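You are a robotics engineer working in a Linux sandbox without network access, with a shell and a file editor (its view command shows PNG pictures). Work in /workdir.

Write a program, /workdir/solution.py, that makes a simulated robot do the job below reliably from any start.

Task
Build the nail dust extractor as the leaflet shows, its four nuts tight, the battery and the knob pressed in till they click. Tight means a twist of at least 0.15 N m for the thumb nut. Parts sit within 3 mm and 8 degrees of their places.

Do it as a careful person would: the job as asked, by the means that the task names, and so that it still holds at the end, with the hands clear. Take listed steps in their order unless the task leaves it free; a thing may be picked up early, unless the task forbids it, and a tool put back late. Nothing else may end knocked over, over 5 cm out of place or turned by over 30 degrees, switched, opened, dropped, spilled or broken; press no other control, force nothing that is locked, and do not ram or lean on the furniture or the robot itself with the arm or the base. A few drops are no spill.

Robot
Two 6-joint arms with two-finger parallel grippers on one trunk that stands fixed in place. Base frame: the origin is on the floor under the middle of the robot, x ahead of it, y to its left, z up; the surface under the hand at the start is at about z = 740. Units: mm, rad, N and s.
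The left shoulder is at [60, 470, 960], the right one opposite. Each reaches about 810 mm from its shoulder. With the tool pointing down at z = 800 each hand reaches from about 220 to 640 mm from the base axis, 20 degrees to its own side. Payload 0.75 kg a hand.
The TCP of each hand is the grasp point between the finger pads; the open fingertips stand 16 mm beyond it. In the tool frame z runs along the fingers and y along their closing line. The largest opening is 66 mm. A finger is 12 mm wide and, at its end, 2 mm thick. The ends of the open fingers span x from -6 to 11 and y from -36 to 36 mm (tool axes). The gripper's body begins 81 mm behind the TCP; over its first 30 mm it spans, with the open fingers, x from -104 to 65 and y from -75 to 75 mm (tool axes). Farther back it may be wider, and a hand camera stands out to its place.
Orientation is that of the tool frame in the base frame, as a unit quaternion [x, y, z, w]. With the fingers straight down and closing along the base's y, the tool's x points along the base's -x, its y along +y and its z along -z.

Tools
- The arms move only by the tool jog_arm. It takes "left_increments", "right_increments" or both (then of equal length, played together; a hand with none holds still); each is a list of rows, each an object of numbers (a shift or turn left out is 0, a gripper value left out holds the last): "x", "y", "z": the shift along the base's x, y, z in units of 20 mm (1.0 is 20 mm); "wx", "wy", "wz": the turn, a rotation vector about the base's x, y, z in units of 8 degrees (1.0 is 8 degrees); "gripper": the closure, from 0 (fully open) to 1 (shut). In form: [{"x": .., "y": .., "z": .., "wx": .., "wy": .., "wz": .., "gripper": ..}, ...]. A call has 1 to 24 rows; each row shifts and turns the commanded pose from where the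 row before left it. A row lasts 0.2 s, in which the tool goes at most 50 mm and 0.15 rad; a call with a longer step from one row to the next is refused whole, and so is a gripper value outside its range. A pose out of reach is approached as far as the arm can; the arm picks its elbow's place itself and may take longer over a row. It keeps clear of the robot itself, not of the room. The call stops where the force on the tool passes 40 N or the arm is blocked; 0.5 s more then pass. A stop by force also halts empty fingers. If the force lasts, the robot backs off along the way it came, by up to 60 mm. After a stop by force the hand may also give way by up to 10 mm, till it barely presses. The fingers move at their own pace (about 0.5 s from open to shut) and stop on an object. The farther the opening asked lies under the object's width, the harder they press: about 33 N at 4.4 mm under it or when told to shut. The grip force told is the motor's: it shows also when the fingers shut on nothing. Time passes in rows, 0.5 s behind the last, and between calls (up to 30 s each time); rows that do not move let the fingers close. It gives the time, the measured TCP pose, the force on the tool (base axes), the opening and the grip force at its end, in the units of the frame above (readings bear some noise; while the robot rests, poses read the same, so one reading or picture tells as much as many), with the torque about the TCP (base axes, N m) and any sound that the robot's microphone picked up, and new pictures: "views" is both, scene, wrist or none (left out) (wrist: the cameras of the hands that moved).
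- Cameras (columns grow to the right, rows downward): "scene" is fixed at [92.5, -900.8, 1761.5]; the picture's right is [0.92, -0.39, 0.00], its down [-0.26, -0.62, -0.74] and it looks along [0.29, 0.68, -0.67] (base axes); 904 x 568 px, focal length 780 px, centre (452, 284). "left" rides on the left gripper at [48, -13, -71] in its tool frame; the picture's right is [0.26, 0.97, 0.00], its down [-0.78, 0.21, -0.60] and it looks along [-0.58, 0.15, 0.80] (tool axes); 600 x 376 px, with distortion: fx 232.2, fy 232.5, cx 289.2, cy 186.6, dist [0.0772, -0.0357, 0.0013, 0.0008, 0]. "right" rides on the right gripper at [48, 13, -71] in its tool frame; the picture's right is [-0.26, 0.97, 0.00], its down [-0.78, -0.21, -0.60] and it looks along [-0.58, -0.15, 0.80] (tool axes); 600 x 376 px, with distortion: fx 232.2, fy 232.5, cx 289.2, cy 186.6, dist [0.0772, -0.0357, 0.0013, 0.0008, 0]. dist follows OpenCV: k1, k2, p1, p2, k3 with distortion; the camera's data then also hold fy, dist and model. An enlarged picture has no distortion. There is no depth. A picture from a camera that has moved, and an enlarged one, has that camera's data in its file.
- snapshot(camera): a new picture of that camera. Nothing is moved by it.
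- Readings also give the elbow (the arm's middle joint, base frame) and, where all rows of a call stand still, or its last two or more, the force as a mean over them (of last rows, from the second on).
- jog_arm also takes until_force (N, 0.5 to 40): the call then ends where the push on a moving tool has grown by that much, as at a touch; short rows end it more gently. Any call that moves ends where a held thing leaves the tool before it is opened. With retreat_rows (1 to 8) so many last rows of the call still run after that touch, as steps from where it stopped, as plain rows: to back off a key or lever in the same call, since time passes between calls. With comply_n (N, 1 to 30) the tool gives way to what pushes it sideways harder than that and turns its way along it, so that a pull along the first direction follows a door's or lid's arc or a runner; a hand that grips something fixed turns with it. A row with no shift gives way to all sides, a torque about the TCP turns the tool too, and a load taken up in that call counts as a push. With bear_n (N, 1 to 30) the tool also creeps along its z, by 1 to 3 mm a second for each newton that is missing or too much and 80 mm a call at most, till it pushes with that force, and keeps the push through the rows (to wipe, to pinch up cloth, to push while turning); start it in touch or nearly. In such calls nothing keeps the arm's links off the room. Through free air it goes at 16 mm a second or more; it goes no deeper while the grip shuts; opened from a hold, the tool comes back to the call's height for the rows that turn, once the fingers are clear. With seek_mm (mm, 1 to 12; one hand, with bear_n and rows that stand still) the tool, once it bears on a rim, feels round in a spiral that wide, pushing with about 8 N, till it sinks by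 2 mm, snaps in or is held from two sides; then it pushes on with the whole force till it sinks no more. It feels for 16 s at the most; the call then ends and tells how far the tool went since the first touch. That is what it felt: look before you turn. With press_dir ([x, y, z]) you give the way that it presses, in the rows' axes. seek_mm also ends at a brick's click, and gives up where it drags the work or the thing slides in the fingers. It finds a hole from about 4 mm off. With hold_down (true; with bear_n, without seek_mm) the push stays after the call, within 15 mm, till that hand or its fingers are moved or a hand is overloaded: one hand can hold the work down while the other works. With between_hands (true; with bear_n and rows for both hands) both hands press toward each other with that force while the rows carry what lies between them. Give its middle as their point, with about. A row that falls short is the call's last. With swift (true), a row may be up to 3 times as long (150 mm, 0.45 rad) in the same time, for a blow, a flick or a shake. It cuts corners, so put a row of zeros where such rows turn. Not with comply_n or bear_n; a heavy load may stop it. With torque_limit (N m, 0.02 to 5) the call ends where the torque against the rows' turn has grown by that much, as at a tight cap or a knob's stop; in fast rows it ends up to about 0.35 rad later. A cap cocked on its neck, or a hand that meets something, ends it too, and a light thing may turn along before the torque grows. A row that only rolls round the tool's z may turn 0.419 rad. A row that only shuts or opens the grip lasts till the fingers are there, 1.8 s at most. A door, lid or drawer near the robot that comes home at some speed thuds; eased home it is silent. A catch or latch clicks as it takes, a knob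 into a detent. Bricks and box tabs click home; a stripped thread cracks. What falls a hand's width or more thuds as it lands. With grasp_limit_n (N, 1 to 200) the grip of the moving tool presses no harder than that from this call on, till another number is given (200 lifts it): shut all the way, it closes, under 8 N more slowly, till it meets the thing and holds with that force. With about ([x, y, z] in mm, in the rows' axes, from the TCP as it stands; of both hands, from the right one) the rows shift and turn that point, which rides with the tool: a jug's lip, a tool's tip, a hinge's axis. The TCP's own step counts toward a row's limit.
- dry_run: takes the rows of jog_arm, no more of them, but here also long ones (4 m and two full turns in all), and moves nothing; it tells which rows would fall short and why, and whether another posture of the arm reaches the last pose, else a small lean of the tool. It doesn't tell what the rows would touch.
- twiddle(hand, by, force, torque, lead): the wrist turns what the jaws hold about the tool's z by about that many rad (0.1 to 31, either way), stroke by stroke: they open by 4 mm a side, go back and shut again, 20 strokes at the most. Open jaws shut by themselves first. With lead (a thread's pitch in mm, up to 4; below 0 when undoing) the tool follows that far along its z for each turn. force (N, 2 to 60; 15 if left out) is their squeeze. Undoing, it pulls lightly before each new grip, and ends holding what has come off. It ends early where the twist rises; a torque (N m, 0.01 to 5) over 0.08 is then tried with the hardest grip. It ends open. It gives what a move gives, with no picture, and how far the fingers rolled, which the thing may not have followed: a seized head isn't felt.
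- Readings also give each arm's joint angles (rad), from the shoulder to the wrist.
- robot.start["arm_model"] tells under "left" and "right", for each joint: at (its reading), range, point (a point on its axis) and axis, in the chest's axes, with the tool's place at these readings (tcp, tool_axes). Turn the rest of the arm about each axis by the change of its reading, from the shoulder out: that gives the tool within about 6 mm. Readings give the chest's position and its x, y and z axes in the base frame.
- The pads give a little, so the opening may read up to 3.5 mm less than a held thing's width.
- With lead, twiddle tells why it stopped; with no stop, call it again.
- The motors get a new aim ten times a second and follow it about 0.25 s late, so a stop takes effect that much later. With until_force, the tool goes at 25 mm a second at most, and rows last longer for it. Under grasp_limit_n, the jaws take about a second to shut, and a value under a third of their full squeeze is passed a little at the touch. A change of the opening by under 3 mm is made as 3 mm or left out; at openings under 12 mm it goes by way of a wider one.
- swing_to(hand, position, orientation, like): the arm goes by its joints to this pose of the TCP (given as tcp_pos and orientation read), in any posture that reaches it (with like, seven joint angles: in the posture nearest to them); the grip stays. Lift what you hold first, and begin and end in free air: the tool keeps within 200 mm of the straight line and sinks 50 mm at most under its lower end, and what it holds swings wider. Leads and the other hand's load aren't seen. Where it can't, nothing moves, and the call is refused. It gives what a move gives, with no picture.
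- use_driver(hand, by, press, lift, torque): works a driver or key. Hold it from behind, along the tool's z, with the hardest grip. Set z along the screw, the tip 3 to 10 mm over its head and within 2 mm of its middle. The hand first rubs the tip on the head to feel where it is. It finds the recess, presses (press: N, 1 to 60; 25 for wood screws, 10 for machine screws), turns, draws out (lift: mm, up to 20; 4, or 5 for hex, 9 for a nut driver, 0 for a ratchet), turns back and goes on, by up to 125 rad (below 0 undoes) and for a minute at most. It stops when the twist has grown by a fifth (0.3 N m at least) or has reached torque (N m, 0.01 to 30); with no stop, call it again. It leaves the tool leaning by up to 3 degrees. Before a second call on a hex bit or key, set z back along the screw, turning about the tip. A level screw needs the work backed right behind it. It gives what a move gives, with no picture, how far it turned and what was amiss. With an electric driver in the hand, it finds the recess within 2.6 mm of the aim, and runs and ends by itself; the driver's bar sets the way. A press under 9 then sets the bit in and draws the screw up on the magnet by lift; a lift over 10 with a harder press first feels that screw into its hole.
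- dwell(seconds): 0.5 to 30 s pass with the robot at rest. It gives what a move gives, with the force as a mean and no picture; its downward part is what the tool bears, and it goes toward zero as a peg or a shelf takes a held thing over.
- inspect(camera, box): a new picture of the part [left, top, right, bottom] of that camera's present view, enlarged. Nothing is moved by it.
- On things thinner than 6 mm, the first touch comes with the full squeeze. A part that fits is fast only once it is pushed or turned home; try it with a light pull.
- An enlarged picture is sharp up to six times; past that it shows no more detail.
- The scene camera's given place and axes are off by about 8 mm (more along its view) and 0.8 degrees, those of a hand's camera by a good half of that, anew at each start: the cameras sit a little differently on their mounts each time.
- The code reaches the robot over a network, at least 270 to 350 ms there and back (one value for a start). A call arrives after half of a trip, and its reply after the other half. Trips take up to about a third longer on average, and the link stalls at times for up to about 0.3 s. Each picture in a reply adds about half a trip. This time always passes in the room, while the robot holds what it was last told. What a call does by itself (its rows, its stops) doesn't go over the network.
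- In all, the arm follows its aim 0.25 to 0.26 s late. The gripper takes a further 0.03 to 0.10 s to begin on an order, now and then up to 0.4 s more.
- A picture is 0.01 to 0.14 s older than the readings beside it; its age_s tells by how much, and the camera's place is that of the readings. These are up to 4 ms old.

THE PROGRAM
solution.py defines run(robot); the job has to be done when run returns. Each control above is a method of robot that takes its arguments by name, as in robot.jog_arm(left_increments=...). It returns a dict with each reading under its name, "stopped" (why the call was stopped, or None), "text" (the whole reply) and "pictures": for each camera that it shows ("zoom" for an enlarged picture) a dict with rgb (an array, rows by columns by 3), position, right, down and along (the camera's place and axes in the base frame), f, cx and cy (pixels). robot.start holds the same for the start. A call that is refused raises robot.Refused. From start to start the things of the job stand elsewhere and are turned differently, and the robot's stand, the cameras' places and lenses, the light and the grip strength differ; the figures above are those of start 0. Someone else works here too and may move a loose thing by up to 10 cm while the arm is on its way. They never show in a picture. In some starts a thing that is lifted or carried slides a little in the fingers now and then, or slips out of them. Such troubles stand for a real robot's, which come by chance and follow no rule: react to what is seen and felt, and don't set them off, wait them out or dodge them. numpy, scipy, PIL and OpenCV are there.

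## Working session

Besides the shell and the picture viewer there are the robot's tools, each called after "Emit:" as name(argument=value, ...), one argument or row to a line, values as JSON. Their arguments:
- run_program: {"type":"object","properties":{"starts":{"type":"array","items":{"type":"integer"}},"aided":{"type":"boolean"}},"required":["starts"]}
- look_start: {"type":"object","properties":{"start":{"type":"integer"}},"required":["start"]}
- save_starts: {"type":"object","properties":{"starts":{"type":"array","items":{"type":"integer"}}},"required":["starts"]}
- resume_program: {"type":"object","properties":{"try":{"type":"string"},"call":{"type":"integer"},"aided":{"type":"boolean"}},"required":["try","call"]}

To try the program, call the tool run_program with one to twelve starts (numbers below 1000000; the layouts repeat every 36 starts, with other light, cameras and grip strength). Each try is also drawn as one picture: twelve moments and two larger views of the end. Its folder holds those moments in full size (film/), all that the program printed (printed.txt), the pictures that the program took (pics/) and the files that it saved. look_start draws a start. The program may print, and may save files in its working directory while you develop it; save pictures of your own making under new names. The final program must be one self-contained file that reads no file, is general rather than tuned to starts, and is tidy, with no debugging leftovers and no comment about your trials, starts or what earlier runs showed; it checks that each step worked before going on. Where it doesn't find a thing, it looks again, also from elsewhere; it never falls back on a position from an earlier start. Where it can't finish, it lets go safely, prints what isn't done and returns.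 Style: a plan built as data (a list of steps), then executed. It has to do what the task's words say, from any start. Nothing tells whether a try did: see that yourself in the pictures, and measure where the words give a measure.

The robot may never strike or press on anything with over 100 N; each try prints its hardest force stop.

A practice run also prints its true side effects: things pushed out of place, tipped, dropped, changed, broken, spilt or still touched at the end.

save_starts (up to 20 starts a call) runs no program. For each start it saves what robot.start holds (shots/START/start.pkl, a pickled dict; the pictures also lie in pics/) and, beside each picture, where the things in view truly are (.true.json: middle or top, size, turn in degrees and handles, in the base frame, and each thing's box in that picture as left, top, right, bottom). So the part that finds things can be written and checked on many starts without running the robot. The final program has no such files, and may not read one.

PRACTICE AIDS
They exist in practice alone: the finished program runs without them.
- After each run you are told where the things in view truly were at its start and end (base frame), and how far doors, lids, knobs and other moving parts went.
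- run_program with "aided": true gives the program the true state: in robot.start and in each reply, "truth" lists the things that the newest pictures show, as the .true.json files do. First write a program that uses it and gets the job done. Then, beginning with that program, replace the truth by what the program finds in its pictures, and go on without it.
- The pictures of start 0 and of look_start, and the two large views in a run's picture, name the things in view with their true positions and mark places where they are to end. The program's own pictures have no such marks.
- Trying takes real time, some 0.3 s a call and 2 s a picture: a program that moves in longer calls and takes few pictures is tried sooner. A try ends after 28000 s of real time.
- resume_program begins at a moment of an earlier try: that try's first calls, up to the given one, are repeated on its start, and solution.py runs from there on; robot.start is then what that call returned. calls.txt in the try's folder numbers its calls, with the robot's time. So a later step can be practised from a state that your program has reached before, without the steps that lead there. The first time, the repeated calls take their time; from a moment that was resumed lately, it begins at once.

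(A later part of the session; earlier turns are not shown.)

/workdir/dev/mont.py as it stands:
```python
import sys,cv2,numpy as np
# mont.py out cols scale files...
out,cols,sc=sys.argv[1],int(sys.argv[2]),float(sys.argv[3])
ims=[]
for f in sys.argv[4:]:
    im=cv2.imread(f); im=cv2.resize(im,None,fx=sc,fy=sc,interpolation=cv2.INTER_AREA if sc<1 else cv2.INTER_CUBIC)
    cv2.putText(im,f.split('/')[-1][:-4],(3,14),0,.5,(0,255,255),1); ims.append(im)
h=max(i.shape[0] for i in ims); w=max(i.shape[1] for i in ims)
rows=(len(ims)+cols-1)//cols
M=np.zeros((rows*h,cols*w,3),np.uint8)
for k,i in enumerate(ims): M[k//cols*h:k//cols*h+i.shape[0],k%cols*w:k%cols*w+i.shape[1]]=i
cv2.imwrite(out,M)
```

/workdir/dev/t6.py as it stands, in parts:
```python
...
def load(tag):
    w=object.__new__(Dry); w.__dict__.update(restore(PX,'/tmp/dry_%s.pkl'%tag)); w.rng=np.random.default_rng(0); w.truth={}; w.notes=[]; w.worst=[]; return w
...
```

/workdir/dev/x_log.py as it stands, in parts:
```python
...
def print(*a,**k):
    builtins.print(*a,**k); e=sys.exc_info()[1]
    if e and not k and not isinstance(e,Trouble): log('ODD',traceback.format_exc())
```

Emit:
run_program(
  starts=[254,255,256,257,258,259,260,261,262,263],
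)

```text
start 254: the program ran to its end; ended at 3664 s after 1884 calls; force stops 0; side effects: none; picture: runs/043_start254/film.png
truly, at the start (base frame, mm): extractor housing middle [510.0, 50.0, 784.0], turned -90.0 degrees; fan damper middle [341.0, 213.0, 745.0], turned 61.0 degrees; frame spacer middle [340.0, 298.0, 745.0], turned 108.0 degrees; fan damper middle [369.0, 32.0, 745.0], turned 57.0 degrees; frame spacer middle [405.0, 333.0, 753.0], turned 149.0 degrees; fan damper middle [378.0, 93.0, 745.0], turned -88.0 degrees; frame spacer middle [348.0, 79.0, 745.0], turned 108.0 degrees; fan damper middle [379.0, 536.0, 745.0], turned -38.0 degrees; frame spacer middle [434.0, 281.0, 753.0], turned -111.0 degrees; extractor fan middle [579.0, 484.0, 760.0], turned -141.0 degrees; filter frame middle [608.0, 288.0, 759.0], turned 154.0 degrees; filter cassette middle [500.0, -368.0, 758.0], turned -161.0 degrees; filter cassette middle [680.0, -387.0, 756.0], turned 43.0 degrees; extractor grille middle [589.0, -182.0, 763.0], turned -95.0 degrees; wrist rest middle [422.0, -286.0, 763.0], turned -95.0 degrees; thumb nut middle [321.0, -243.0, 747.0], turned -157.0 degrees
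truly, at the end (base frame, mm): extractor housing middle [501.0, 61.0, 784.0], turned -90.0 degrees; extractor fan middle [476.0, 87.0, 770.0], turned -180.0 degrees; filter frame middle [475.0, 87.0, 804.0], turned 90.0 degrees; filter cassette middle [476.0, 60.0, 805.0], turned 90.0 degrees; filter cassette middle [475.0, 114.0, 805.0], turned -90.0 degrees; extractor grille middle [475.0, 88.0, 823.0], turned -90.0 degrees; wrist rest middle [580.0, 87.0, 833.0], turned -90.0 degrees; thumb nut middle [423.0, 140.0, 825.0], turned 136.0 degrees; thumb nut middle [423.0, 35.0, 825.0], turned 57.0 degrees; thumb nut middle [528.0, 140.0, 825.0], turned 71.0 degrees; thumb nut middle [528.0, 35.0, 825.0], turned -145.0 degrees; battery pack middle [535.0, -21.0, 781.0], turned -90.0 degrees; speed knob middle [434.0, -21.0, 795.0], turned 0.0 degrees; fan board middle [500.0, 335.0, 745.0], turned -90.0 degrees; grille board middle [532.0, -239.0, 748.0], turned -95.0 degrees

start 255: the program ran to its end; ended at 3435 s after 1792 calls; force stops 0; side effects: none; picture: runs/043_start255/film.png
truly, at the start (base frame, mm): extractor housing middle [460.0, 50.0, 784.0], turned -90.0 degrees; fan damper middle [328.0, 175.0, 745.0], turned 109.0 degrees; frame spacer middle [294.0, 521.0, 745.0], turned -44.0 degrees; fan damper middle [378.0, 351.0, 753.0], turned -157.0 degrees; frame spacer middle [594.0, 389.0, 745.0], turned -103.0 degrees; frame spacer middle [289.0, 71.0, 745.0], turned 72.0 degrees; fan damper middle [328.0, 514.0, 745.0], turned 172.0 degrees; frame spacer middle [292.0, 145.0, 745.0], turned -89.0 degrees; extractor fan middle [441.0, 520.0, 758.0], turned 31.0 degrees; filter frame middle [570.0, 240.0, 759.0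], turned -8.0 degrees; filter cassette middle [560.0, -442.0, 750.0], turned 98.0 degrees; filter cassette middle [707.0, -266.0, 750.0], turned 117.0 degrees; extractor grille middle [502.0, -173.0, 763.0], turned -90.0 degrees; wrist rest middle [362.0, -253.0, 763.0], turned 93.0 degrees; thumb nut middle [300.0, 106.0, 747.0], turned 95.0 degrees; thumb nut middle [281.0, -7.0, 747.0], turned -70.0 degrees
truly, at the end (base frame, mm): extractor housing middle [432.0, 51.0, 784.0], turned -88.0 degrees; filter frame middle [407.0, 77.0, 804.0], turned 91.0 degrees; filter cassette middle [408.0, 50.0, 805.0], turned -89.0 degrees; filter cassette middle [406.0, 104.0, 805.0], turned -89.0 degrees; extractor grille middle [406.0, 77.0, 823.0], turned -89.0 degrees; wrist rest middle [512.0, 79.0, 833.0], turned 92.0 degrees; thumb nut middle [457.0, 131.0, 825.0], turned 88.0 degrees; thumb nut middle [460.0, 26.0, 825.0], turned -143.0 degrees; thumb nut middle [355.0, 23.0, 825.0], turned 13.0 degrees; thumb nut middle [352.0, 128.0, 825.0], turned 8.0 degrees; battery pack middle [469.0, -30.0, 781.0], turned -88.0 degrees; speed knob middle [367.0, -33.0, 795.0], turned -153.0 degrees; fan board middle [450.0, 335.0, 745.0], turned -90.0 degrees; grille board middle [450.0, -235.0, 748.0], turned -90.0 degrees

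start 256: the program ran to its end; ended at 3943 s after 1995 calls; force stops 0; side effects: none; picture: runs/043_start256/film.png
truly, at the start (base frame, mm): extractor housing middle [460.0, 50.0, 784.0], turned -90.0 degrees; fan damper middle [278.0, 324.0, 745.0], turned 105.0 degrees; frame spacer middle [379.0, 558.0, 745.0], turned -104.0 degrees; fan damper middle [387.0, 473.0, 753.0], turned 12.0 degrees; frame spacer middle [401.0, 234.0, 753.0], turned 34.0 degrees; fan damper middle [339.0, 212.0, 753.0], turned -75.0 degrees; frame spacer middle [288.0, 50.0, 745.0], turned 113.0 degrees; fan damper middle [428.0, 534.0, 745.0], turned 95.0 degrees; frame spacer middle [281.0, 169.0, 745.0], turned 21.0 degrees; extractor fan middle [550.0, 469.0, 760.0], turned -176.0 degrees; filter frame middle [528.0, 250.0, 759.0], turned 15.0 degrees; filter cassette middle [546.0, -289.0, 758.0], turned -90.0 degrees; filter cassette middle [566.0, -388.0, 757.0], turned 52.0 degrees; extractor grille middle [502.0, -173.0, 763.0], turned -90.0 degrees; wrist rest middle [344.0, -291.0, 763.0], turned -90.0 degrees; thumb nut middle [322.0, -175.0, 755.0], turned 113.0 degrees
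truly, at the end (base frame, mm): extractor housing middle [434.0, 60.0, 784.0], turned -89.0 degrees; filter frame middle [408.0, 85.0, 804.0], turned 91.0 degrees; filter cassette middle [408.0, 58.0, 805.0], turned 91.0 degrees; filter cassette middle [408.0, 112.0, 805.0], turned -89.0 degrees; extractor grille middle [408.0, 86.0, 823.0], turned -89.0 degrees; wrist rest middle [514.0, 87.0, 833.0], turned -89.0 degrees; thumb nut middle [460.0, 139.0, 825.0], turned -152.0 degrees; thumb nut middle [462.0, 34.0, 825.0], turned 145.0 degrees; thumb nut middle [355.0, 137.0, 825.0], turned 92.0 degrees; thumb nut middle [357.0, 32.0, 825.0], turned -20.0 degrees; battery pack middle [469.0, -21.0, 781.0], turned -89.0 degrees; speed knob middle [368.0, -23.0, 795.0], turned -147.0 degrees; fan board middle [450.0, 335.0, 745.0], turned -90.0 degrees; grille board middle [450.0, -235.0, 748.0], turned -90.0 degrees
the cassette at 0, 27: the cassette isn't where it was
the cassette at 0, -27: the right hand doesn't get where it is sent
the cassette at 0, -27: the way is out of the right arm's reach

start 257: the program ran to its end; ended at 3412 s after 1687 calls; force stops 0; side effects: none; picture: runs/043_start257/film.png
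truly, at the start (base frame, mm): extractor housing middle [506.0, 42.0, 784.0], turned -91.0 degrees; fan damper middle [655.0, 252.0, 745.0], turned -32.0 degrees; frame spacer middle [415.0, 510.0, 745.0], turned -34.0 degrees; fan damper middle [363.0, 165.0, 745.0], turned -96.0 degrees; frame spacer middle [323.0, 287.0, 745.0], turned -123.0 degrees; fan damper middle [334.0, 22.0, 745.0], turned 41.0 degrees; fan damper middle [347.0, 70.0, 745.0], turned 46.0 degrees; frame spacer middle [396.0, 431.0, 753.0], turned 66.0 degrees; extractor fan middle [547.0, 470.0, 760.0], turned 152.0 degrees; filter frame middle [549.0, 270.0, 759.0], turned -89.0 degrees; filter cassette middle [731.0, -327.0, 750.0], turned -47.0 degrees; filter cassette middle [518.0, -367.0, 758.0], turned 149.0 degrees; extractor grille middle [552.0, -173.0, 763.0], turned -90.0 degrees; wrist rest middle [367.0, -313.0, 763.0], turned -123.0 degrees; thumb nut middle [375.0, -106.0, 755.0], turned 4.0 degrees; thumb nut middle [626.0, -296.0, 755.0], turned -65.0 degrees
truly, at the end (base frame, mm): extractor housing middle [505.0, 44.0, 784.0], turned -91.0 degrees; extractor fan middle [480.0, 70.0, 770.0], turned 89.0 degrees; filter frame middle [480.0, 71.0, 804.0], turned -91.0 degrees; filter cassette middle [481.0, 98.0, 805.0], turned -91.0 degrees; filter cassette middle [480.0, 44.0, 805.0], turned 89.0 degrees; extractor grille middle [480.0, 71.0, 823.0], turned -91.0 degrees; wrist rest middle [585.0, 69.0, 833.0], turned -91.0 degrees; thumb nut middle [532.0, 17.0, 825.0], turned -55.0 degrees; thumb nut middle [427.0, 19.0, 825.0], turned -68.0 degrees; thumb nut middle [429.0, 124.0, 825.0], turned 8.0 degrees; thumb nut middle [534.0, 122.0, 825.0], turned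 143.0 degrees; battery pack middle [538.0, -38.0, 781.0], turned 89.0 degrees; speed knob middle [437.0, -37.0, 795.0], turned -16.0 degrees; fan board middle [496.0, 341.0, 745.0], turned -89.0 degrees; grille board middle [500.0, -235.0, 748.0], turned -90.0 degrees

start 258: the program ran to its end; ended at 3131 s after 1625 calls; force stops 0; side effects: none; picture: runs/043_start258/film.png
truly, at the start (base frame, mm): extractor housing middle [475.0, -9.0, 784.0], turned -93.0 degrees; fan damper middle [280.0, 263.0, 745.0], turned 111.0 degrees; frame spacer middle [288.0, 329.0, 745.0], turned -177.0 degrees; fan damper middle [294.0, 71.0, 745.0], turned 24.0 degrees; frame spacer middle [403.0, 145.0, 753.0], turned -179.0 degrees; fan damper middle [269.0, -8.0, 745.0], turned -175.0 degrees; frame spacer middle [389.0, 519.0, 745.0], turned 159.0 degrees; fan damper middle [369.0, 254.0, 753.0], turned 172.0 degrees; frame spacer middle [277.0, 398.0, 745.0], turned -102.0 degrees; extractor fan middle [574.0, 409.0, 760.0], turned 56.0 degrees; filter frame middle [576.0, 202.0, 759.0], turned -20.0 degrees; filter cassette middle [386.0, -478.0, 750.0], turned -81.0 degrees; filter cassette middle [581.0, -370.0, 758.0], turned 92.0 degrees; extractor grille middle [502.0, -223.0, 763.0], turned -90.0 degrees; wrist rest middle [363.0, -314.0, 763.0], turned 92.0 degrees; thumb nut middle [455.0, 141.0, 755.0], turned 125.0 degrees
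truly, at the end (base frame, mm): extractor housing middle [469.0, -13.0, 784.0], turned -94.0 degrees; filter frame middle [446.0, 14.0, 804.0], turned 86.0 degrees; filter cassette middle [447.0, 40.0, 805.0], turned 86.0 degrees; filter cassette middle [444.0, -13.0, 805.0], turned 87.0 degrees; extractor grille middle [446.0, 15.0, 823.0], turned -94.0 degrees; wrist rest middle [550.0, 8.0, 833.0], turned 86.0 degrees; thumb nut middle [501.0, 63.0, 825.0], turned 90.0 degrees; thumb nut middle [397.0, 70.0, 825.0], turned 96.0 degrees; thumb nut middle [390.0, -35.0, 825.0], turned 72.0 degrees; thumb nut middle [495.0, -41.0, 825.0], turned -164.0 degrees; battery pack middle [498.0, -97.0, 781.0], turned -94.0 degrees; speed knob middle [397.0, -91.0, 795.0], turned -159.0 degrees; grille board middle [450.0, -285.0, 748.0], turned -90.0 degrees; fan board middle [450.0, 285.0, 745.0], turned -90.0 degrees

start 259: the program ran to its end; ended at 3265 s after 1709 calls; force stops 0; side effects: none; picture: runs/043_start259/film.png
truly, at the start (base frame, mm): extractor housing middle [460.0, 0.0, 784.0], turned -90.0 degrees; frame spacer middle [375.0, 270.0, 753.0], turned 168.0 degrees; frame spacer middle [262.0, 419.0, 745.0], turned 93.0 degrees; fan damper middle [370.0, 153.0, 753.0], turned -71.0 degrees; frame spacer middle [314.0, 213.0, 753.0], turned -81.0 degrees; fan damper middle [275.0, 373.0, 745.0], turned -42.0 degrees; frame spacer middle [375.0, 501.0, 745.0], turned 141.0 degrees; extractor fan middle [540.0, 337.0, 760.0], turned -3.0 degrees; filter frame middle [495.0, 188.0, 759.0], turned -178.0 degrees; filter cassette middle [485.0, -486.0, 750.0], turned -124.0 degrees; filter cassette middle [574.0, -462.0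, 755.0], turned 160.0 degrees; extractor grille middle [502.0, -223.0, 763.0], turned -90.0 degrees; wrist rest middle [346.0, -427.0, 763.0], turned 66.0 degrees; thumb nut middle [607.0, -76.0, 747.0], turned 176.0 degrees; thumb nut middle [705.0, -322.0, 747.0], turned -96.0 degrees; thumb nut middle [309.0, -55.0, 747.0], turned 73.0 degrees
truly, at the end (base frame, mm): extractor housing middle [434.0, 7.0, 784.0], turned -90.0 degrees; filter frame middle [408.0, 33.0, 804.0], turned -90.0 degrees; filter cassette middle [409.0, 6.0, 805.0], turned -90.0 degrees; filter cassette middle [409.0, 60.0, 805.0], turned -90.0 degrees; extractor grille middle [408.0, 34.0, 823.0], turned -90.0 degrees; wrist rest middle [514.0, 33.0, 833.0], turned -90.0 degrees; thumb nut middle [356.0, -19.0, 825.0], turned 176.0 degrees; thumb nut middle [461.0, 86.0, 825.0], turned -81.0 degrees; thumb nut middle [461.0, -19.0, 825.0], turned 78.0 degrees; thumb nut middle [356.0, 86.0, 825.0], turned 55.0 degrees; battery pack middle [468.0, -75.0, 781.0], turned -90.0 degrees; speed knob middle [367.0, -75.0, 795.0], turned 110.0 degrees; grille board middle [450.0, -285.0, 748.0], turned -90.0 degrees; fan board middle [441.0, 288.0, 745.0], turned -88.0 degrees
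the damper at 52, 52: the damper isn't where it was
the nut at -52, -52: it doesn't show on its post

start 260: the program ran to its end; ended at 3307 s after 1718 calls; force stops 0; side effects: none; picture: runs/043_start260/film.png
truly, at the start (base frame, mm): extractor housing middle [469.0, 93.0, 784.0], turned -86.0 degrees; fan damper middle [271.0, 265.0, 745.0], turned 83.0 degrees; frame spacer middle [291.0, 425.0, 745.0], turned -12.0 degrees; fan damper middle [620.0, 230.0, 745.0], turned -4.0 degrees; frame spacer middle [379.0, 231.0, 745.0], turned 132.0 degrees; fan damper middle [486.0, 577.0, 745.0], turned 24.0 degrees; frame spacer middle [328.0, 431.0, 753.0], turned -62.0 degrees; frame spacer middle [659.0, 300.0, 745.0], turned -99.0 degrees; extractor fan middle [325.0, 532.0, 759.0], turned 177.0 degrees; filter frame middle [501.0, 373.0, 759.0], turned 115.0 degrees; filter cassette middle [451.0, -350.0, 756.0], turned -150.0 degrees; filter cassette middle [581.0, -350.0, 756.0], turned 162.0 degrees; extractor grille middle [502.0, -123.0, 763.0], turned -90.0 degrees; wrist rest middle [344.0, -241.0, 763.0], turned -90.0 degrees; thumb nut middle [300.0, -10.0, 747.0], turned 48.0 degrees; thumb nut middle [325.0, 75.0, 747.0], turned -126.0 degrees
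truly, at the end (base frame, mm): extractor housing middle [470.0, 92.0, 784.0], turned -87.0 degrees; extractor fan middle [444.0, 116.0, 770.0], turned 93.0 degrees; filter frame middle [444.0, 116.0, 804.0], turned 94.0 degrees; filter cassette middle [445.0, 89.0, 805.0], turned 94.0 degrees; filter cassette middle [442.0, 143.0, 805.0], turned -86.0 degrees; extractor grille middle [444.0, 117.0, 823.0], turned -87.0 degrees; wrist rest middle [549.0, 122.0, 833.0], turned -87.0 degrees; thumb nut middle [493.0, 172.0, 825.0], turned 21.0 degrees; thumb nut middle [499.0, 67.0, 825.0], turned 154.0 degrees; thumb nut middle [394.0, 61.0, 825.0], turned 51.0 degrees; thumb nut middle [388.0, 166.0, 825.0], turned -35.0 degrees; battery pack middle [510.0, 12.0, 781.0], turned 93.0 degrees; speed knob middle [408.0, 6.0, 795.0], turned 6.0 degrees; fan board middle [450.0, 385.0, 745.0], turned -102.0 degrees; grille board middle [450.0, -185.0, 748.0], turned -90.0 degrees
the damper at 52, 52: the damper isn't where it was

start 261: the program ran to its end; ended at 3367 s after 1756 calls; force stops 0; side effects: none; picture: runs/043_start261/film.png
truly, at the start (base frame, mm): extractor housing middle [443.0, 97.0, 784.0], turned -89.0 degrees; fan damper middle [279.0, 342.0, 745.0], turned -143.0 degrees; frame spacer middle [287.0, 464.0, 745.0], turned 68.0 degrees; fan damper middle [392.0, 592.0, 745.0], turned 150.0 degrees; frame spacer middle [414.0, 459.0, 753.0], turned 83.0 degrees; fan damper middle [281.0, 172.0, 745.0], turned 161.0 degrees; fan damper middle [584.0, 441.0, 753.0], turned -80.0 degrees; frame spacer middle [273.0, 285.0, 745.0], turned 61.0 degrees; extractor fan middle [492.0, 545.0, 759.0], turned 180.0 degrees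; filter frame middle [480.0, 307.0, 759.0], turned -121.0 degrees; filter cassette middle [679.0, -400.0, 750.0], turned 94.0 degrees; filter cassette middle [541.0, -287.0, 758.0], turned -113.0 degrees; extractor grille middle [502.0, -123.0, 763.0], turned -90.0 degrees; wrist rest middle [338.0, -286.0, 763.0], turned -103.0 degrees; thumb nut middle [288.0, 40.0, 747.0], turned 138.0 degrees; thumb nut middle [266.0, -285.0, 747.0], turned 60.0 degrees
truly, at the end (base frame, mm): extractor housing middle [444.0, 96.0, 784.0], turned -90.0 degrees; filter frame middle [419.0, 122.0, 804.0], turned -90.0 degrees; filter cassette middle [419.0, 148.0, 805.0], turned -90.0 degrees; filter cassette middle [419.0, 94.0, 805.0], turned 90.0 degrees; extractor grille middle [419.0, 122.0, 823.0], turned -90.0 degrees; wrist rest middle [524.0, 122.0, 833.0], turned -90.0 degrees; thumb nut middle [366.0, 70.0, 825.0], turned -65.0 degrees; thumb nut middle [471.0, 69.0, 825.0], turned 158.0 degrees; battery pack middle [478.0, 14.0, 781.0], turned 90.0 degrees; speed knob middle [377.0, 14.0, 795.0], turned 4.0 degrees; fan board middle [450.0, 385.0, 745.0], turned -90.0 degrees; grille board middle [450.0, -185.0, 748.0], turned -90.0 degrees
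the fan at 0, 0: stopped in row 6 (left hand): the held thing left the tool; the commanded pose is now the measured one
the frame at 0, 0: stopped in row 5 (left hand): the held thing left the tool; the commanded pose is now the measured one

start 262: the program ran to its end; ended at 3933 s after 2114 calls; force stops 1, the hardest at 40 N; side effects: none; picture: runs/043_start262/film.png
truly, at the start (base frame, mm): extractor housing middle [502.0, -3.0, 784.0], turned 88.0 degrees; fan damper middle [259.0, 323.0, 745.0], turned -173.0 degrees; frame spacer middle [264.0, 248.0, 745.0], turned -110.0 degrees; fan damper middle [293.0, 317.0, 745.0], turned -172.0 degrees; frame spacer middle [277.0, 443.0, 745.0], turned 27.0 degrees; fan damper middle [394.0, 287.0, 753.0], turned 61.0 degrees; frame spacer middle [369.0, 447.0, 753.0], turned 8.0 degrees; fan damper middle [326.0, 53.0, 745.0], turned 13.0 degrees; frame spacer middle [282.0, 404.0, 745.0], turned 75.0 degrees; extractor fan middle [511.0, 495.0, 758.0], turned 12.0 degrees; filter frame middle [531.0, 244.0, 759.0], turned -85.0 degrees; filter cassette middle [481.0, -496.0, 750.0], turned 54.0 degrees; filter cassette middle [615.0, -390.0, 755.0], turned -97.0 degrees; extractor grille middle [502.0, -223.0, 763.0], turned -90.0 degrees; wrist rest middle [344.0, -341.0, 763.0], turned -90.0 degrees; thumb nut middle [290.0, -116.0, 747.0], turned -155.0 degrees
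truly, at the end (base frame, mm): extractor housing middle [508.0, 6.0, 784.0], turned 92.0 degrees; extractor fan middle [534.0, -19.0, 770.0], turned -178.0 degrees; filter frame middle [535.0, -20.0, 804.0], turned -88.0 degrees; filter cassette middle [534.0, 7.0, 805.0], turned 92.0 degrees; filter cassette middle [535.0, -47.0, 805.0], turned -88.0 degrees; extractor grille middle [535.0, -19.0, 823.0], turned -88.0 degrees; wrist rest middle [344.0, -341.0, 763.0], turned -90.0 degrees; thumb nut middle [480.0, 31.0, 825.0], turned 170.0 degrees; thumb nut middle [589.0, -70.0, 825.0], turned -39.0 degrees; thumb nut middle [585.0, 35.0, 825.0], turned -50.0 degrees; thumb nut middle [484.0, -74.0, 825.0], turned -108.0 degrees; battery pack middle [444.0, -339.0, 769.0], turned -90.0 degrees; speed knob middle [282.0, -237.0, 748.0], turned 135.0 degrees; fan board middle [473.0, 311.0, 745.0], turned -85.0 degrees; grille board middle [450.0, -285.0, 748.0], turned -90.0 degrees
the fan at 0, 0: the fan doesn't show in its seat
the nut at -52, -52: stopped in row 3 (left hand): the held thing left the tool; the commanded pose is now the measured one
the nut at -52, -52: stopped in row 8 (left hand): the force on the tool passed its limit at 40 N (the readings are from after the stop); the commanded pose is now the measured one
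the nut at -52, -52: it doesn't get tight
the nut at -52, -52: it doesn't get tight
the nut at -52, -52: it doesn't get tight
the nut at -52, -52: it doesn't get tight
the nut at -52, -52: it doesn't get tight
the nut at -52, -52: it doesn't get tight
the nut at -52, -52: it doesn't get tight
the nut at -52, -52: it doesn't get tight
the nut at -52, -52: it doesn't get tight
the nut at -52, -52: it doesn't get tight
Stopped, as the nut at -52, -52 failed 12 times. Not done: the nut at -52, -52; the knob at -42, -108; the battery at 60, -108; the wrist rest at 105, 0

start 263: the program ran to its end; ended at 3399 s after 1779 calls; force stops 0; side effects: none; picture: runs/043_start263/film.png
truly, at the start (base frame, mm): extractor housing middle [510.0, 50.0, 784.0], turned -90.0 degrees; fan damper middle [335.0, 423.0, 745.0], turned -105.0 degrees; frame spacer middle [450.0, 247.0, 753.0], turned 6.0 degrees; fan damper middle [317.0, 124.0, 745.0], turned -133.0 degrees; frame spacer middle [393.0, 572.0, 745.0], turned 55.0 degrees; fan damper middle [332.0, 261.0, 745.0], turned 130.0 degrees; frame spacer middle [361.0, 167.0, 745.0], turned -175.0 degrees; extractor fan middle [562.0, 407.0, 760.0], turned -91.0 degrees; filter frame middle [560.0, 263.0, 759.0], turned -91.0 degrees; filter cassette middle [593.0, -370.0, 758.0], turned -2.0 degrees; filter cassette middle [316.0, -309.0, 750.0], turned -179.0 degrees; extractor grille middle [604.0, -158.0, 763.0], turned -178.0 degrees; wrist rest middle [423.0, -411.0, 761.0], turned -111.0 degrees; thumb nut middle [321.0, -145.0, 747.0], turned 48.0 degrees; thumb nut middle [406.0, -228.0, 755.0], turned 20.0 degrees; thumb nut middle [349.0, 65.0, 747.0], turned -66.0 degrees
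truly, at the end (base frame, mm): extractor housing middle [511.0, 49.0, 784.0], turned -90.0 degrees; filter frame middle [487.0, 75.0, 804.0], turned -90.0 degrees; filter cassette middle [487.0, 102.0, 805.0], turned 90.0 degrees; filter cassette middle [487.0, 48.0, 805.0], turned -90.0 degrees; extractor grille middle [487.0, 75.0, 823.0], turned -90.0 degrees; wrist rest middle [592.0, 74.0, 833.0], turned -90.0 degrees; thumb nut middle [539.0, 22.0, 825.0], turned 23.0 degrees; thumb nut middle [434.0, 128.0, 825.0], turned -33.0 degrees; thumb nut middle [539.0, 127.0, 825.0], turned -108.0 degrees; thumb nut middle [434.0, 23.0, 825.0], turned -173.0 degrees; battery pack middle [546.0, -33.0, 782.0], turned 90.0 degrees; speed knob middle [444.0, -33.0, 795.0], turned -10.0 degrees; fan board middle [509.0, 336.0, 745.0], turned -91.0 degrees; grille board middle [509.0, -237.0, 748.0], turned -91.0 degrees
```

```bash
cd /workdir; python - <<'EOF'
import glob,cv2,numpy as np
tiles=[]
for s in range(254,264):
    fs=sorted(glob.glob(f'runs/043_start{s}/pics/*_left.png')+glob.glob(f'runs/043_start{s}/pics/*_right.png')+glob.glob(f'runs/043_start{s}/pics/*_zoom.png'),key=lambda f:int(f.split('/')[-1].split('_')[0]))
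    im=cv2.imread(f'runs/043_start{s}/film.png')
    t=im[600:1000,0:640][60:330,60:480]
    t=t.copy(); cv2.putText(t,str(s),(3,18),0,.7,(0,255,255),2); tiles.append(t)
tiles+= [np.zeros_like(tiles[0])]*2
cv2.imwrite('out/m.jpg',np.vstack([np.hstack(tiles[i:i+3]) for i in range(0,12,3)]))
EOF
cd runs/043_start261/pics; python /workdir/dev/mont.py /workdir/out/m2.jpg 3 0.7 $(ls *left.png *right.png | sort -n | tail -6)
```

```text
(no output)
```

View /workdir/out/m.jpg

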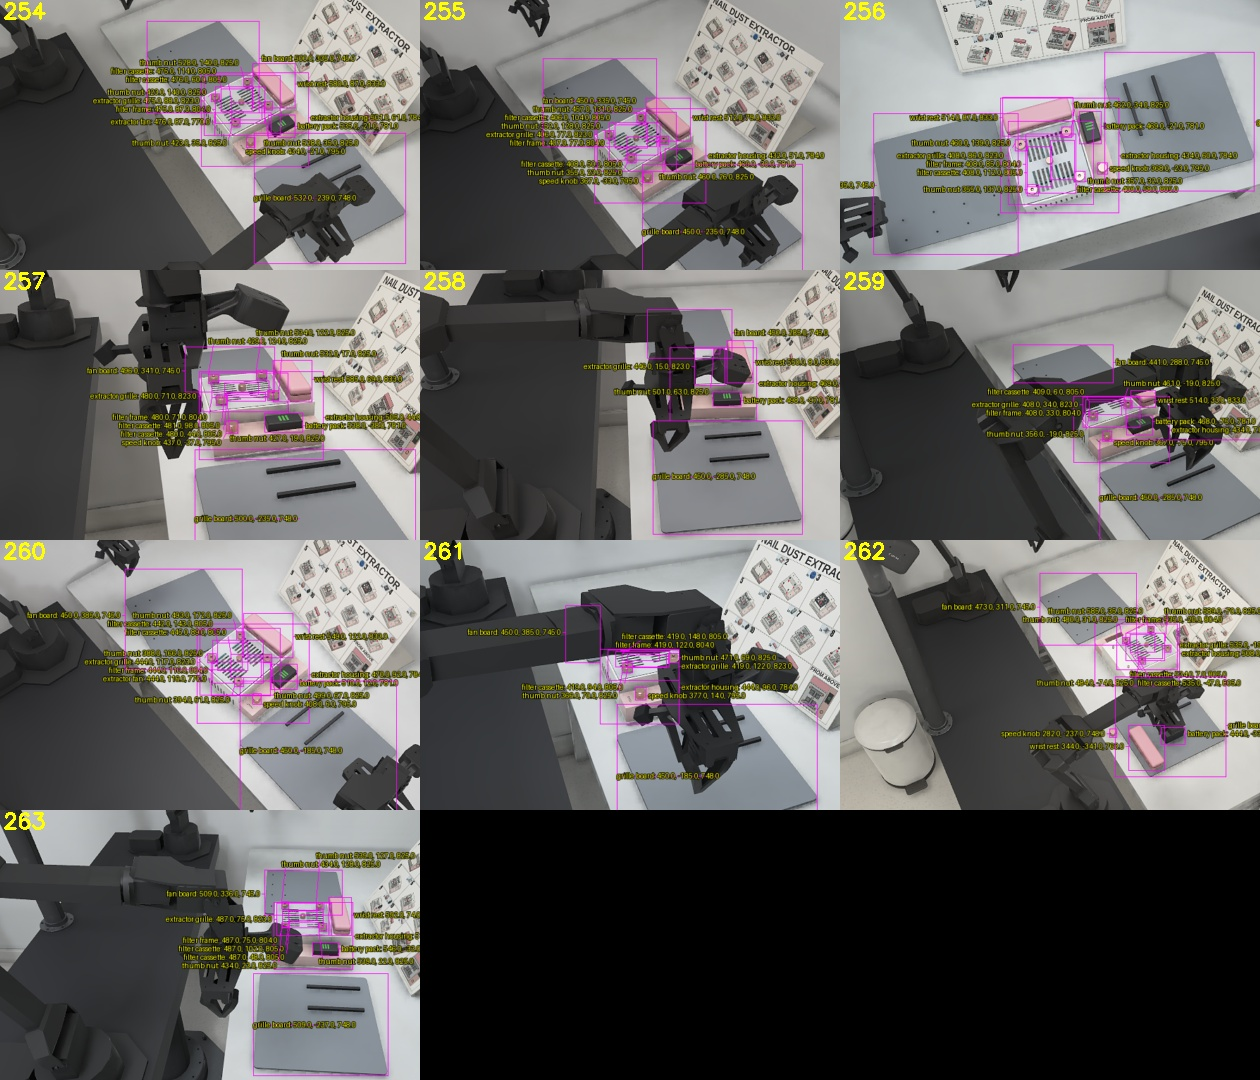

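View /workdir/out/m2.jpg

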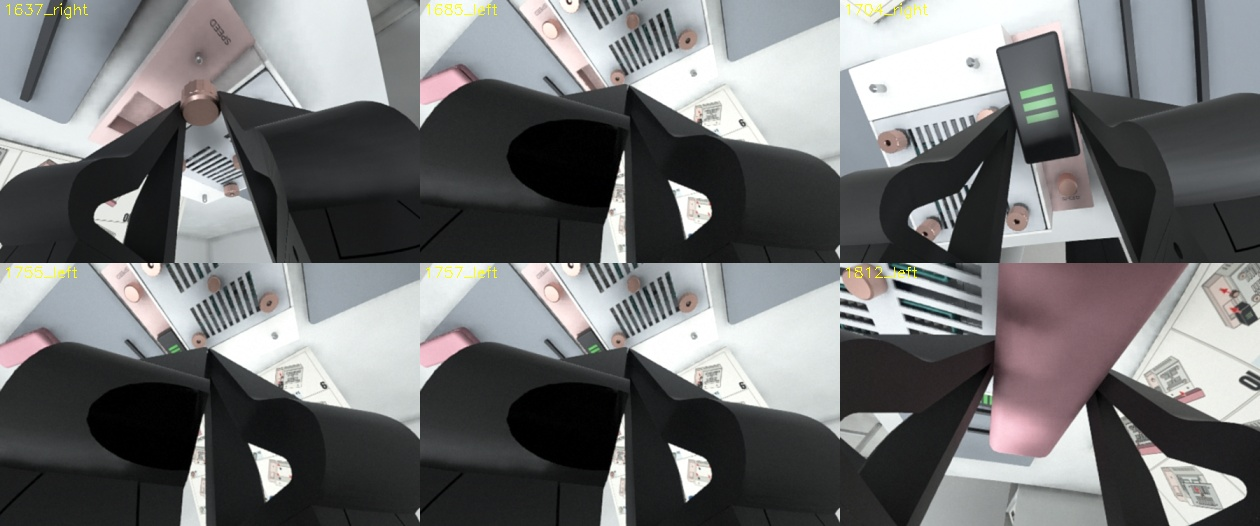

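```bash
cd /workdir/runs/043_start262 && tail -n +1480 calls.txt | awk '{printf "%s", ($4=="jog_arm")?".":(($4=="inspect")?" "$1"z":(($4=="snapshot")?" "$1"S":" "$1$4))}' | fold -w 200; echo; cd pics; ls *.png | sort -n | tail -75 | tr '\n' ' '
```

```text
............ 1492S... 1496z........ 1505z... 1509z 1510S................ 1527z... 1531z..... 1537z........................... 1565z................................. 1599z..............................
 1630z............................. 1660z........................ 1685z........... 1697z........... 1709z......... 1719z.......... 1730z......... 1740z........... 1752z........... 1764z......... 1774z
......... 1784z......... 1794z......... 1804z.......... 1815z............ 1828z......... 1838z........... 1850z......... 1860z.......... 1871z............ 1884z............ 1897z........... 1909z.....
....... 1922z............. 1936swing_to 1937S. 1939z.. 1942z......... 1952z........... 1964z.......... 1975z......... 1985z.......... 1996z......... 2006z......... 2016z.......... 2027z......... 2037z
.. 2040S. 2042z.. 2045z.. 2048S. 2050z.. 2053z.. 2056swing_to 2057S. 2059z.. 2062z.. 2065S. 2067z.. 2070z.. 2073S. 2075z.. 2078z.. 2081S. 2083z.. 2086z.. 2089S. 2091z.. 2094z.. 2097swing_to 2098S. 210
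0z.. 2103z.. 2106S. 2108z.. 2111z...
1537_zoom.png 1552_zoom.png 1566_right.png 1570_zoom.png 1579_zoom.png 1583_zoom.png 1584_right.png 1601_zoom.png 1605_zoom.png 1611_zoom.png 1640_zoom.png 1674_zoom.png 1706_zoom.png 1736_zoom.png 1761_zoom.png 1773_zoom.png 1786_zoom.png 1796_zoom.png 1807_zoom.png 1817_zoom.png 1829_zoom.png 1841_zoom.png 1851_zoom.png 1861_zoom.png 1871_zoom.png 1881_zoom.png 1892_zoom.png 1906_zoom.png 1916_zoom.png 1928_zoom.png 1938_zoom.png 1949_zoom.png 1962_zoom.png 1975_zoom.png 1987_zoom.png 2000_zoom.png 2016_left.png 2018_zoom.png 2021_zoom.png 2031_zoom.png 2043_zoom.png 2054_zoom.png 2064_zoom.png 2075_zoom.png 2085_zoom.png 2095_zoom.png 2106_zoom.png 2116_zoom.png 2119_left.png 2121_zoom.png 2124_zoom.png 2127_left.png 2129_zoom.png 2132_zoom.png 2136_left.png 2138_zoom.png 2142_zoom.png 2145_left.png 2147_zoom.png 2150_zoom.png 2153_left.png 2155_zoom.png 2158_zoom.png 2161_left.png 2163_zoom.png 2166_zoom.png 2169_left.png 2171_zoom.png 2174_zoom.png 2178_left.png 2180_zoom.png 2183_zoom.png 2186_left.png 2188_zoom.png 2191_zoom.png 
```

```bash
cd /workdir/runs/043_start262/pics && python /workdir/dev/mont.py /workdir/out/m.jpg 6 0.37 1605_zoom.png 1611_zoom.png 1640_zoom.png 1674_zoom.png 1706_zoom.png 1736_zoom.png 1761_zoom.png 1773_zoom.png 1786_zoom.png 1796_zoom.png 1807_zoom.png 1817_zoom.png 1829_zoom.png 1841_zoom.png 1851_zoom.png 1861_zoom.png 1871_zoom.png 1881_zoom.png 1892_zoom.png 1906_zoom.png 1916_zoom.png 1928_zoom.png 1938_zoom.png 1949_zoom.png 1962_zoom.png 1975_zoom.png 1987_zoom.png 2000_zoom.png 2021_zoom.png 2031_zoom.png 2043_zoom.png 2054_zoom.png 2064_zoom.png 2095_zoom.png 2116_zoom.png 2119_left.png; python - <<'EOF'
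import json
for n in (1611,1736,1796,1851,1938,2000,2031,2116):
    d=json.load(open(f'{n}_zoom.json')); print(n,d['position'],d['along'])
EOF
cd ..; awk '$1>=1480' calls.txt | head -0;  awk '{printf "%s", ($4=="jog_arm")?".":(($4=="inspect")?" z":(($4=="snapshot")?" "$1"S":" "$1$4))}' calls.txt | tail -c 1500 | head -c 800
```

```text
1611 [487.9, 3.0, 880.9] [0.9944, 0.0192, -0.1033]
1736 [487.0, 4.8, 875.6] [0.9936, 0.0113, -0.1125]
1796 [488.6, 6.5, 873.1] [0.9949, 0.0101, -0.1003]
1851 [488.4, 8.8, 873.9] [0.9956, 0.004, -0.0929]
1938 [488.0, 12.8, 874.2] [0.9964, 0.0065, -0.0845]
2000 [487.7, 16.7, 871.5] [0.995, 0.0049, -0.0994]
2031 [490.6, 13.2, 880.3] [0.9848, 0.0316, -0.1709]
2116 [489.3, 17.8, 877.4] [0.9853, 0.0338, -0.1677]
.... z... z.. z......... z. z 880S............. z... z.. z..................... z................ z................ z............. z............... z................ z............. z......... 1028S.... 1033swing_to z.......... z. z 1048S.......... z... z.. z..................... z................... z..................... z............... z............... z............. z............ z............ z............ z............ z........... z............. 1254S... z............ z.. z 1275S............. z... z.. z......................... z........................ z.......................... z......................... z........ z........... z.............. z.............. z............ z............. z............. 1492S... z........ z... z 1510S................ z... z..... z..................
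```

View /workdir/out/m.jpg

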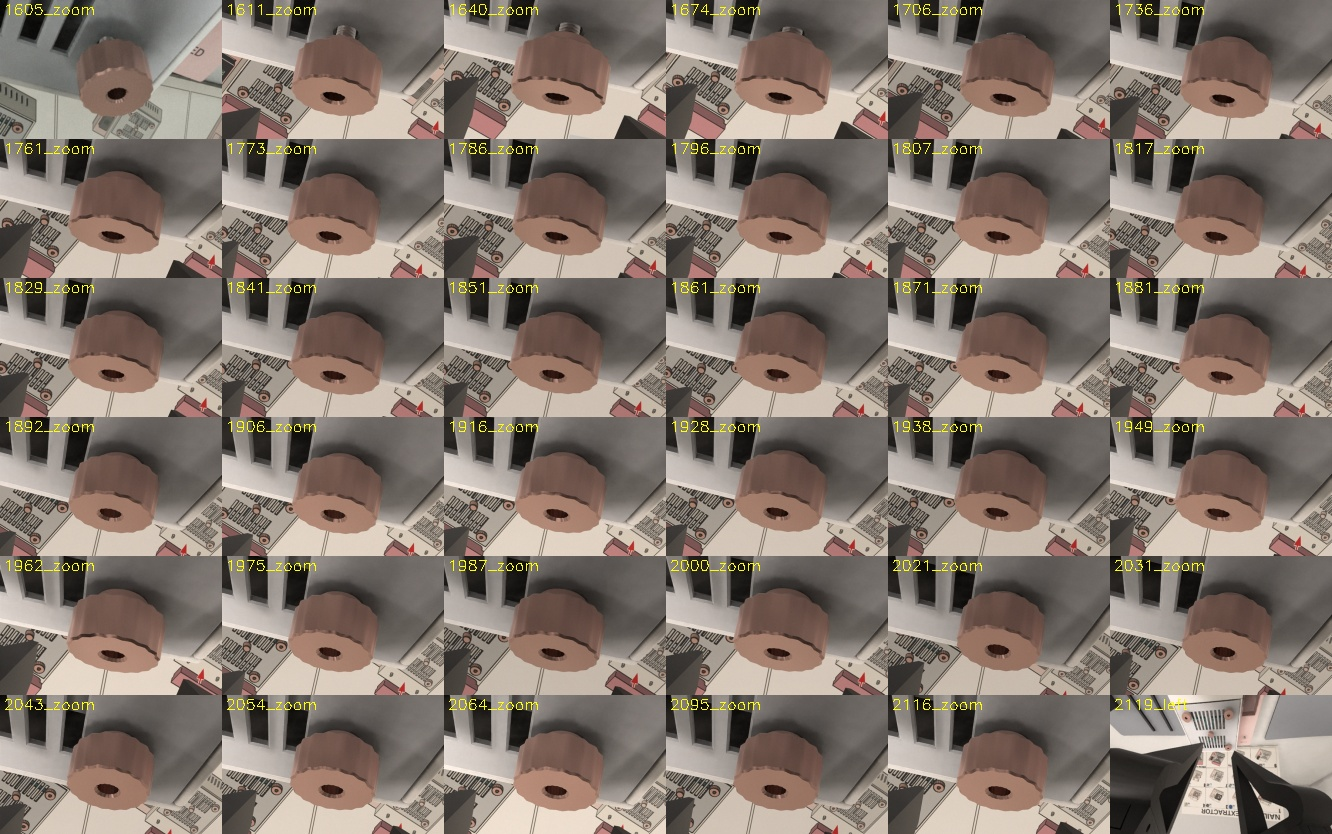

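```bash
cd /workdir && for s in 10 46 82 118 154 190 226; do ls runs/*_start$s/log.txt 2>/dev/null; done; f=$(ls runs/*_start154/log.txt | tail -1); grep '  turn\|STEP.*nut\|STROKE\|SHIFT' $f | cut -c1-210 | awk '/STEP/{print; n=0; next} {a[n++]=$0; print}' | tail -42; sed -n 38,48p dev/x_log.py
```

```text
runs/028_start10/log.txt
runs/031_start10/log.txt
runs/036_start82/log.txt
runs/037_start118/log.txt
runs/038_start154/log.txt
   turn 1555 (16, False) z104.4 tw [4] maxerr [0.2 0.2 0.3] end [-0.2 -0.2 -0.3]
   turn 1563 (16, False) z104.0 tw [6] maxerr [0.4 0.1 1.4] end [-0.4  0.1  1.4]
   turn 1570 (16, False) z103.7 tw [4] maxerr [0.3 0.2 2.2] end [ 0.3 -0.2  2.2]
   turn 1575 (16, False) z103.4 tw [5] maxerr [0.  0.1 1.7] end [0.  0.1 1.7]
   turn 1584 (16, False) z103.4 tw [-6] maxerr [0.8 0.8 2.5] end [ 0.8 -0.8  2.5]
   turn 1590 (16, False) z103.1 tw [-1] maxerr [0.7 0.9 1.2] end [ 0.7 -0.9  1.2]
   turn 1595 (16, False) z102.8 tw [3] maxerr [0.3 0.4 1.1] end [ 0.3 -0.4  1.1]
   turn 1610 (16, np.False_) z102.6 tw [-6, -3, -14, -15, -6, -13, -3, 10] maxerr [0.3 0.8 2.6] end [ 0.3 -0.3  2.1]
   turn 1623 (16, np.False_) z102.2 tw [-5, -10, -13, -12, -1, -8, 5, 14] maxerr [0.3 0.2 2.1] end [ 0.  -0.2  1.3]
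   turn 1637 (16, np.False_) z102.2 tw [-11, 2, -15, -7, -11, -6, -10, 11] maxerr [0.6 1.3 0.5] end [ 0.3 -0.7  0.2]
   turn 1650 (16, np.False_) z101.6 tw [0, -6, -16, -16, -11, -7, -4, 12] maxerr [1.  0.6 1.8] end [-1.   0.4  0.8]
   turn 1663 (16, np.False_) z101.3 tw [1, 4, 17, 21, 19, 0, 21, 27] maxerr [2.3 0.6 2.1] end [-2.3  0.4 -2.1]
   turn 1675 (12, np.True_) z101.6 tw [24, 1, 20, 15, -11, 22] maxerr [1.4 0.6 2.3] end [-1.4 -0.5  0.4]
   turn 1684 (2, np.True_) z101.6 tw [33] maxerr [0.5 1.  0.8] end [-0.5 -1.  -0.8]
STEP 16 the nut at -52, -52 call 1687 real 2911 cpu 178
 STROKE left 13 lean 35 D 662
   turn 1780 (12, False) z106.5 tw [5] maxerr [0.4 0.  1.7] end [-0.4 -0.  -1.7]
   turn 1787 (12, False) z106.3 tw [2] maxerr [0.4 0.5 1.4] end [-0.4  0.5 -1.4]
   turn 1793 (12, False) z106.1 tw [-13] maxerr [0.1 0.6 2.3] end [-0.1  0.6 -2.3]
   turn 1798 (12, False) z105.9 tw [-8] maxerr [0.2 0.4 1.2] end [-0.2 -0.4  1.2]
   turn 1804 (12, False) z105.8 tw [-8] maxerr [0.1 0.4 1.1] end [ 0.1 -0.4  1.1]
   turn 1809 (12, False) z105.6 tw [-5] maxerr [0.2 0.4 1.7] end [-0.2 -0.4  1.7]
   turn 1814 (12, False) z105.4 tw [-1] maxerr [0.3 0.1 1.1] end [-0.3  0.1  1.1]
   turn 1820 (12, False) z105.2 tw [-10] maxerr [0.2 0.5 3.3] end [-0.2 -0.5  3.3]
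   turn 1826 (12, False) z105.0 tw [-6] maxerr [0.1 0.  1.3] end [ 0.1 -0.   1.3]
   turn 1832 (12, False) z104.8 tw [-5] maxerr [0.1 0.3 1.1] end [-0.1  0.3  1.1]
   turn 1838 (12, False) z104.6 tw [-7] maxerr [0.1 0.  1.9] end [ 0.1 -0.   1.9]
   turn 1843 (12, False) z104.4 tw [-6] maxerr [0.3 0.9 4.2] end [ 0.3 -0.9  4.2]
   turn 1850 (12, False) z104.1 tw [-9] maxerr [0.2 1.9 4.1] end [-0.2 -1.9  4.1]
   turn 1857 (12, False) z103.9 tw [-4] maxerr [0.1 1.  1.8] end [-0.1 -1.   1.8]
   turn 1862 (12, False) z103.7 tw [-10] maxerr [0.1 0.2 1. ] end [-0.1  0.2  1. ]
   turn 1867 (12, False) z103.5 tw [-2] maxerr [0.3 1.1 2.1] end [-0.3 -1.1  2.1]
   turn 1874 (12, False) z103.4 tw [-4] maxerr [0.1 0.3 1.5] end [ 0.1 -0.3  1.5]
   turn 1879 (12, False) z103.2 tw [8] maxerr [0.  0.5 1.8] end [ 0.  -0.5  1.8]
   turn 1884 (12, False) z103.0 tw [-6] maxerr [0.  0.9 3. ] end [ 0.  -0.9  3. ]
   turn 1889 (12, False) z102.8 tw [-10] maxerr [0.  1.2 1.9] end [ 0.  -1.2  1.9]
   turn 1901 (12, np.False_) z102.4 tw [-4, -5, -9, -12, -8, -5] maxerr [0.2 0.8 0.6] end [-0.2 -0.6  0.6]
   turn 1913 (12, np.False_) z102.3 tw [1, -3, -11, -14, 0, -7] maxerr [1.  0.5 1. ] end [ 0.   0.5 -0.4]
   turn 1925 (12, np.False_) z102.2 tw [-2, -7, -9, -12, -11, -1] maxerr [0.3 1.3 1.3] end [-0.3 -1.   1. ]
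   turn 1937 (12, np.False_) z101.8 tw [-3, -13, -14, -7, -11, -11] maxerr [0.6 1.1 1.8] end [-0.3 -1.   1.8]
   turn 1950 (12, np.True_) z101.8 tw [0, 0, 7, 11, 31, 29] maxerr [0.4 1.1 2.3] end [ 0.1 -1.1  2.2]
   turn 1957 (2, np.True_) z101.6 tw [32] maxerr [0.3 0.5 1.6] end [-0.3 -0.5  1.6]
def _turned(s,r,arm,tools,lo,c):
    log('   turn',PX.n,r,'z%.1f'%(tools[0][2,3]-TABLE),'tw',[int(100*t) for t,_ in TW],'maxerr',np.abs([e[:3] for _,e in TW]).max(0),'end',TW[-1][1][:3]); TW.clear()
wrap(Builder,'turn',None,_turned)
def do_steps(P,w,steps):
    for i in steps:
        log('STEP',i,PLAN[i],'call',P.n,'real %.0f cpu %.0f'%(time.time()-T0,time.process_time())); w.bench.real=w.bench
        w.do(PLAN[i]); del w.bench.real; checkpoint(P,w,'%02d'%(i+1))
T0=time.time()
wrap(Arm,'wiggle',lambda s,r: log('   wiggle',r,'z %.1f'%s.tool[2,3],'err',s.error*DEG,'push %.1f'%s.push))
def _dipped(s,r,goal): log('   dip',PX.n,s.error[:3])
wrap(Arm,'dip',None,_dipped)
```

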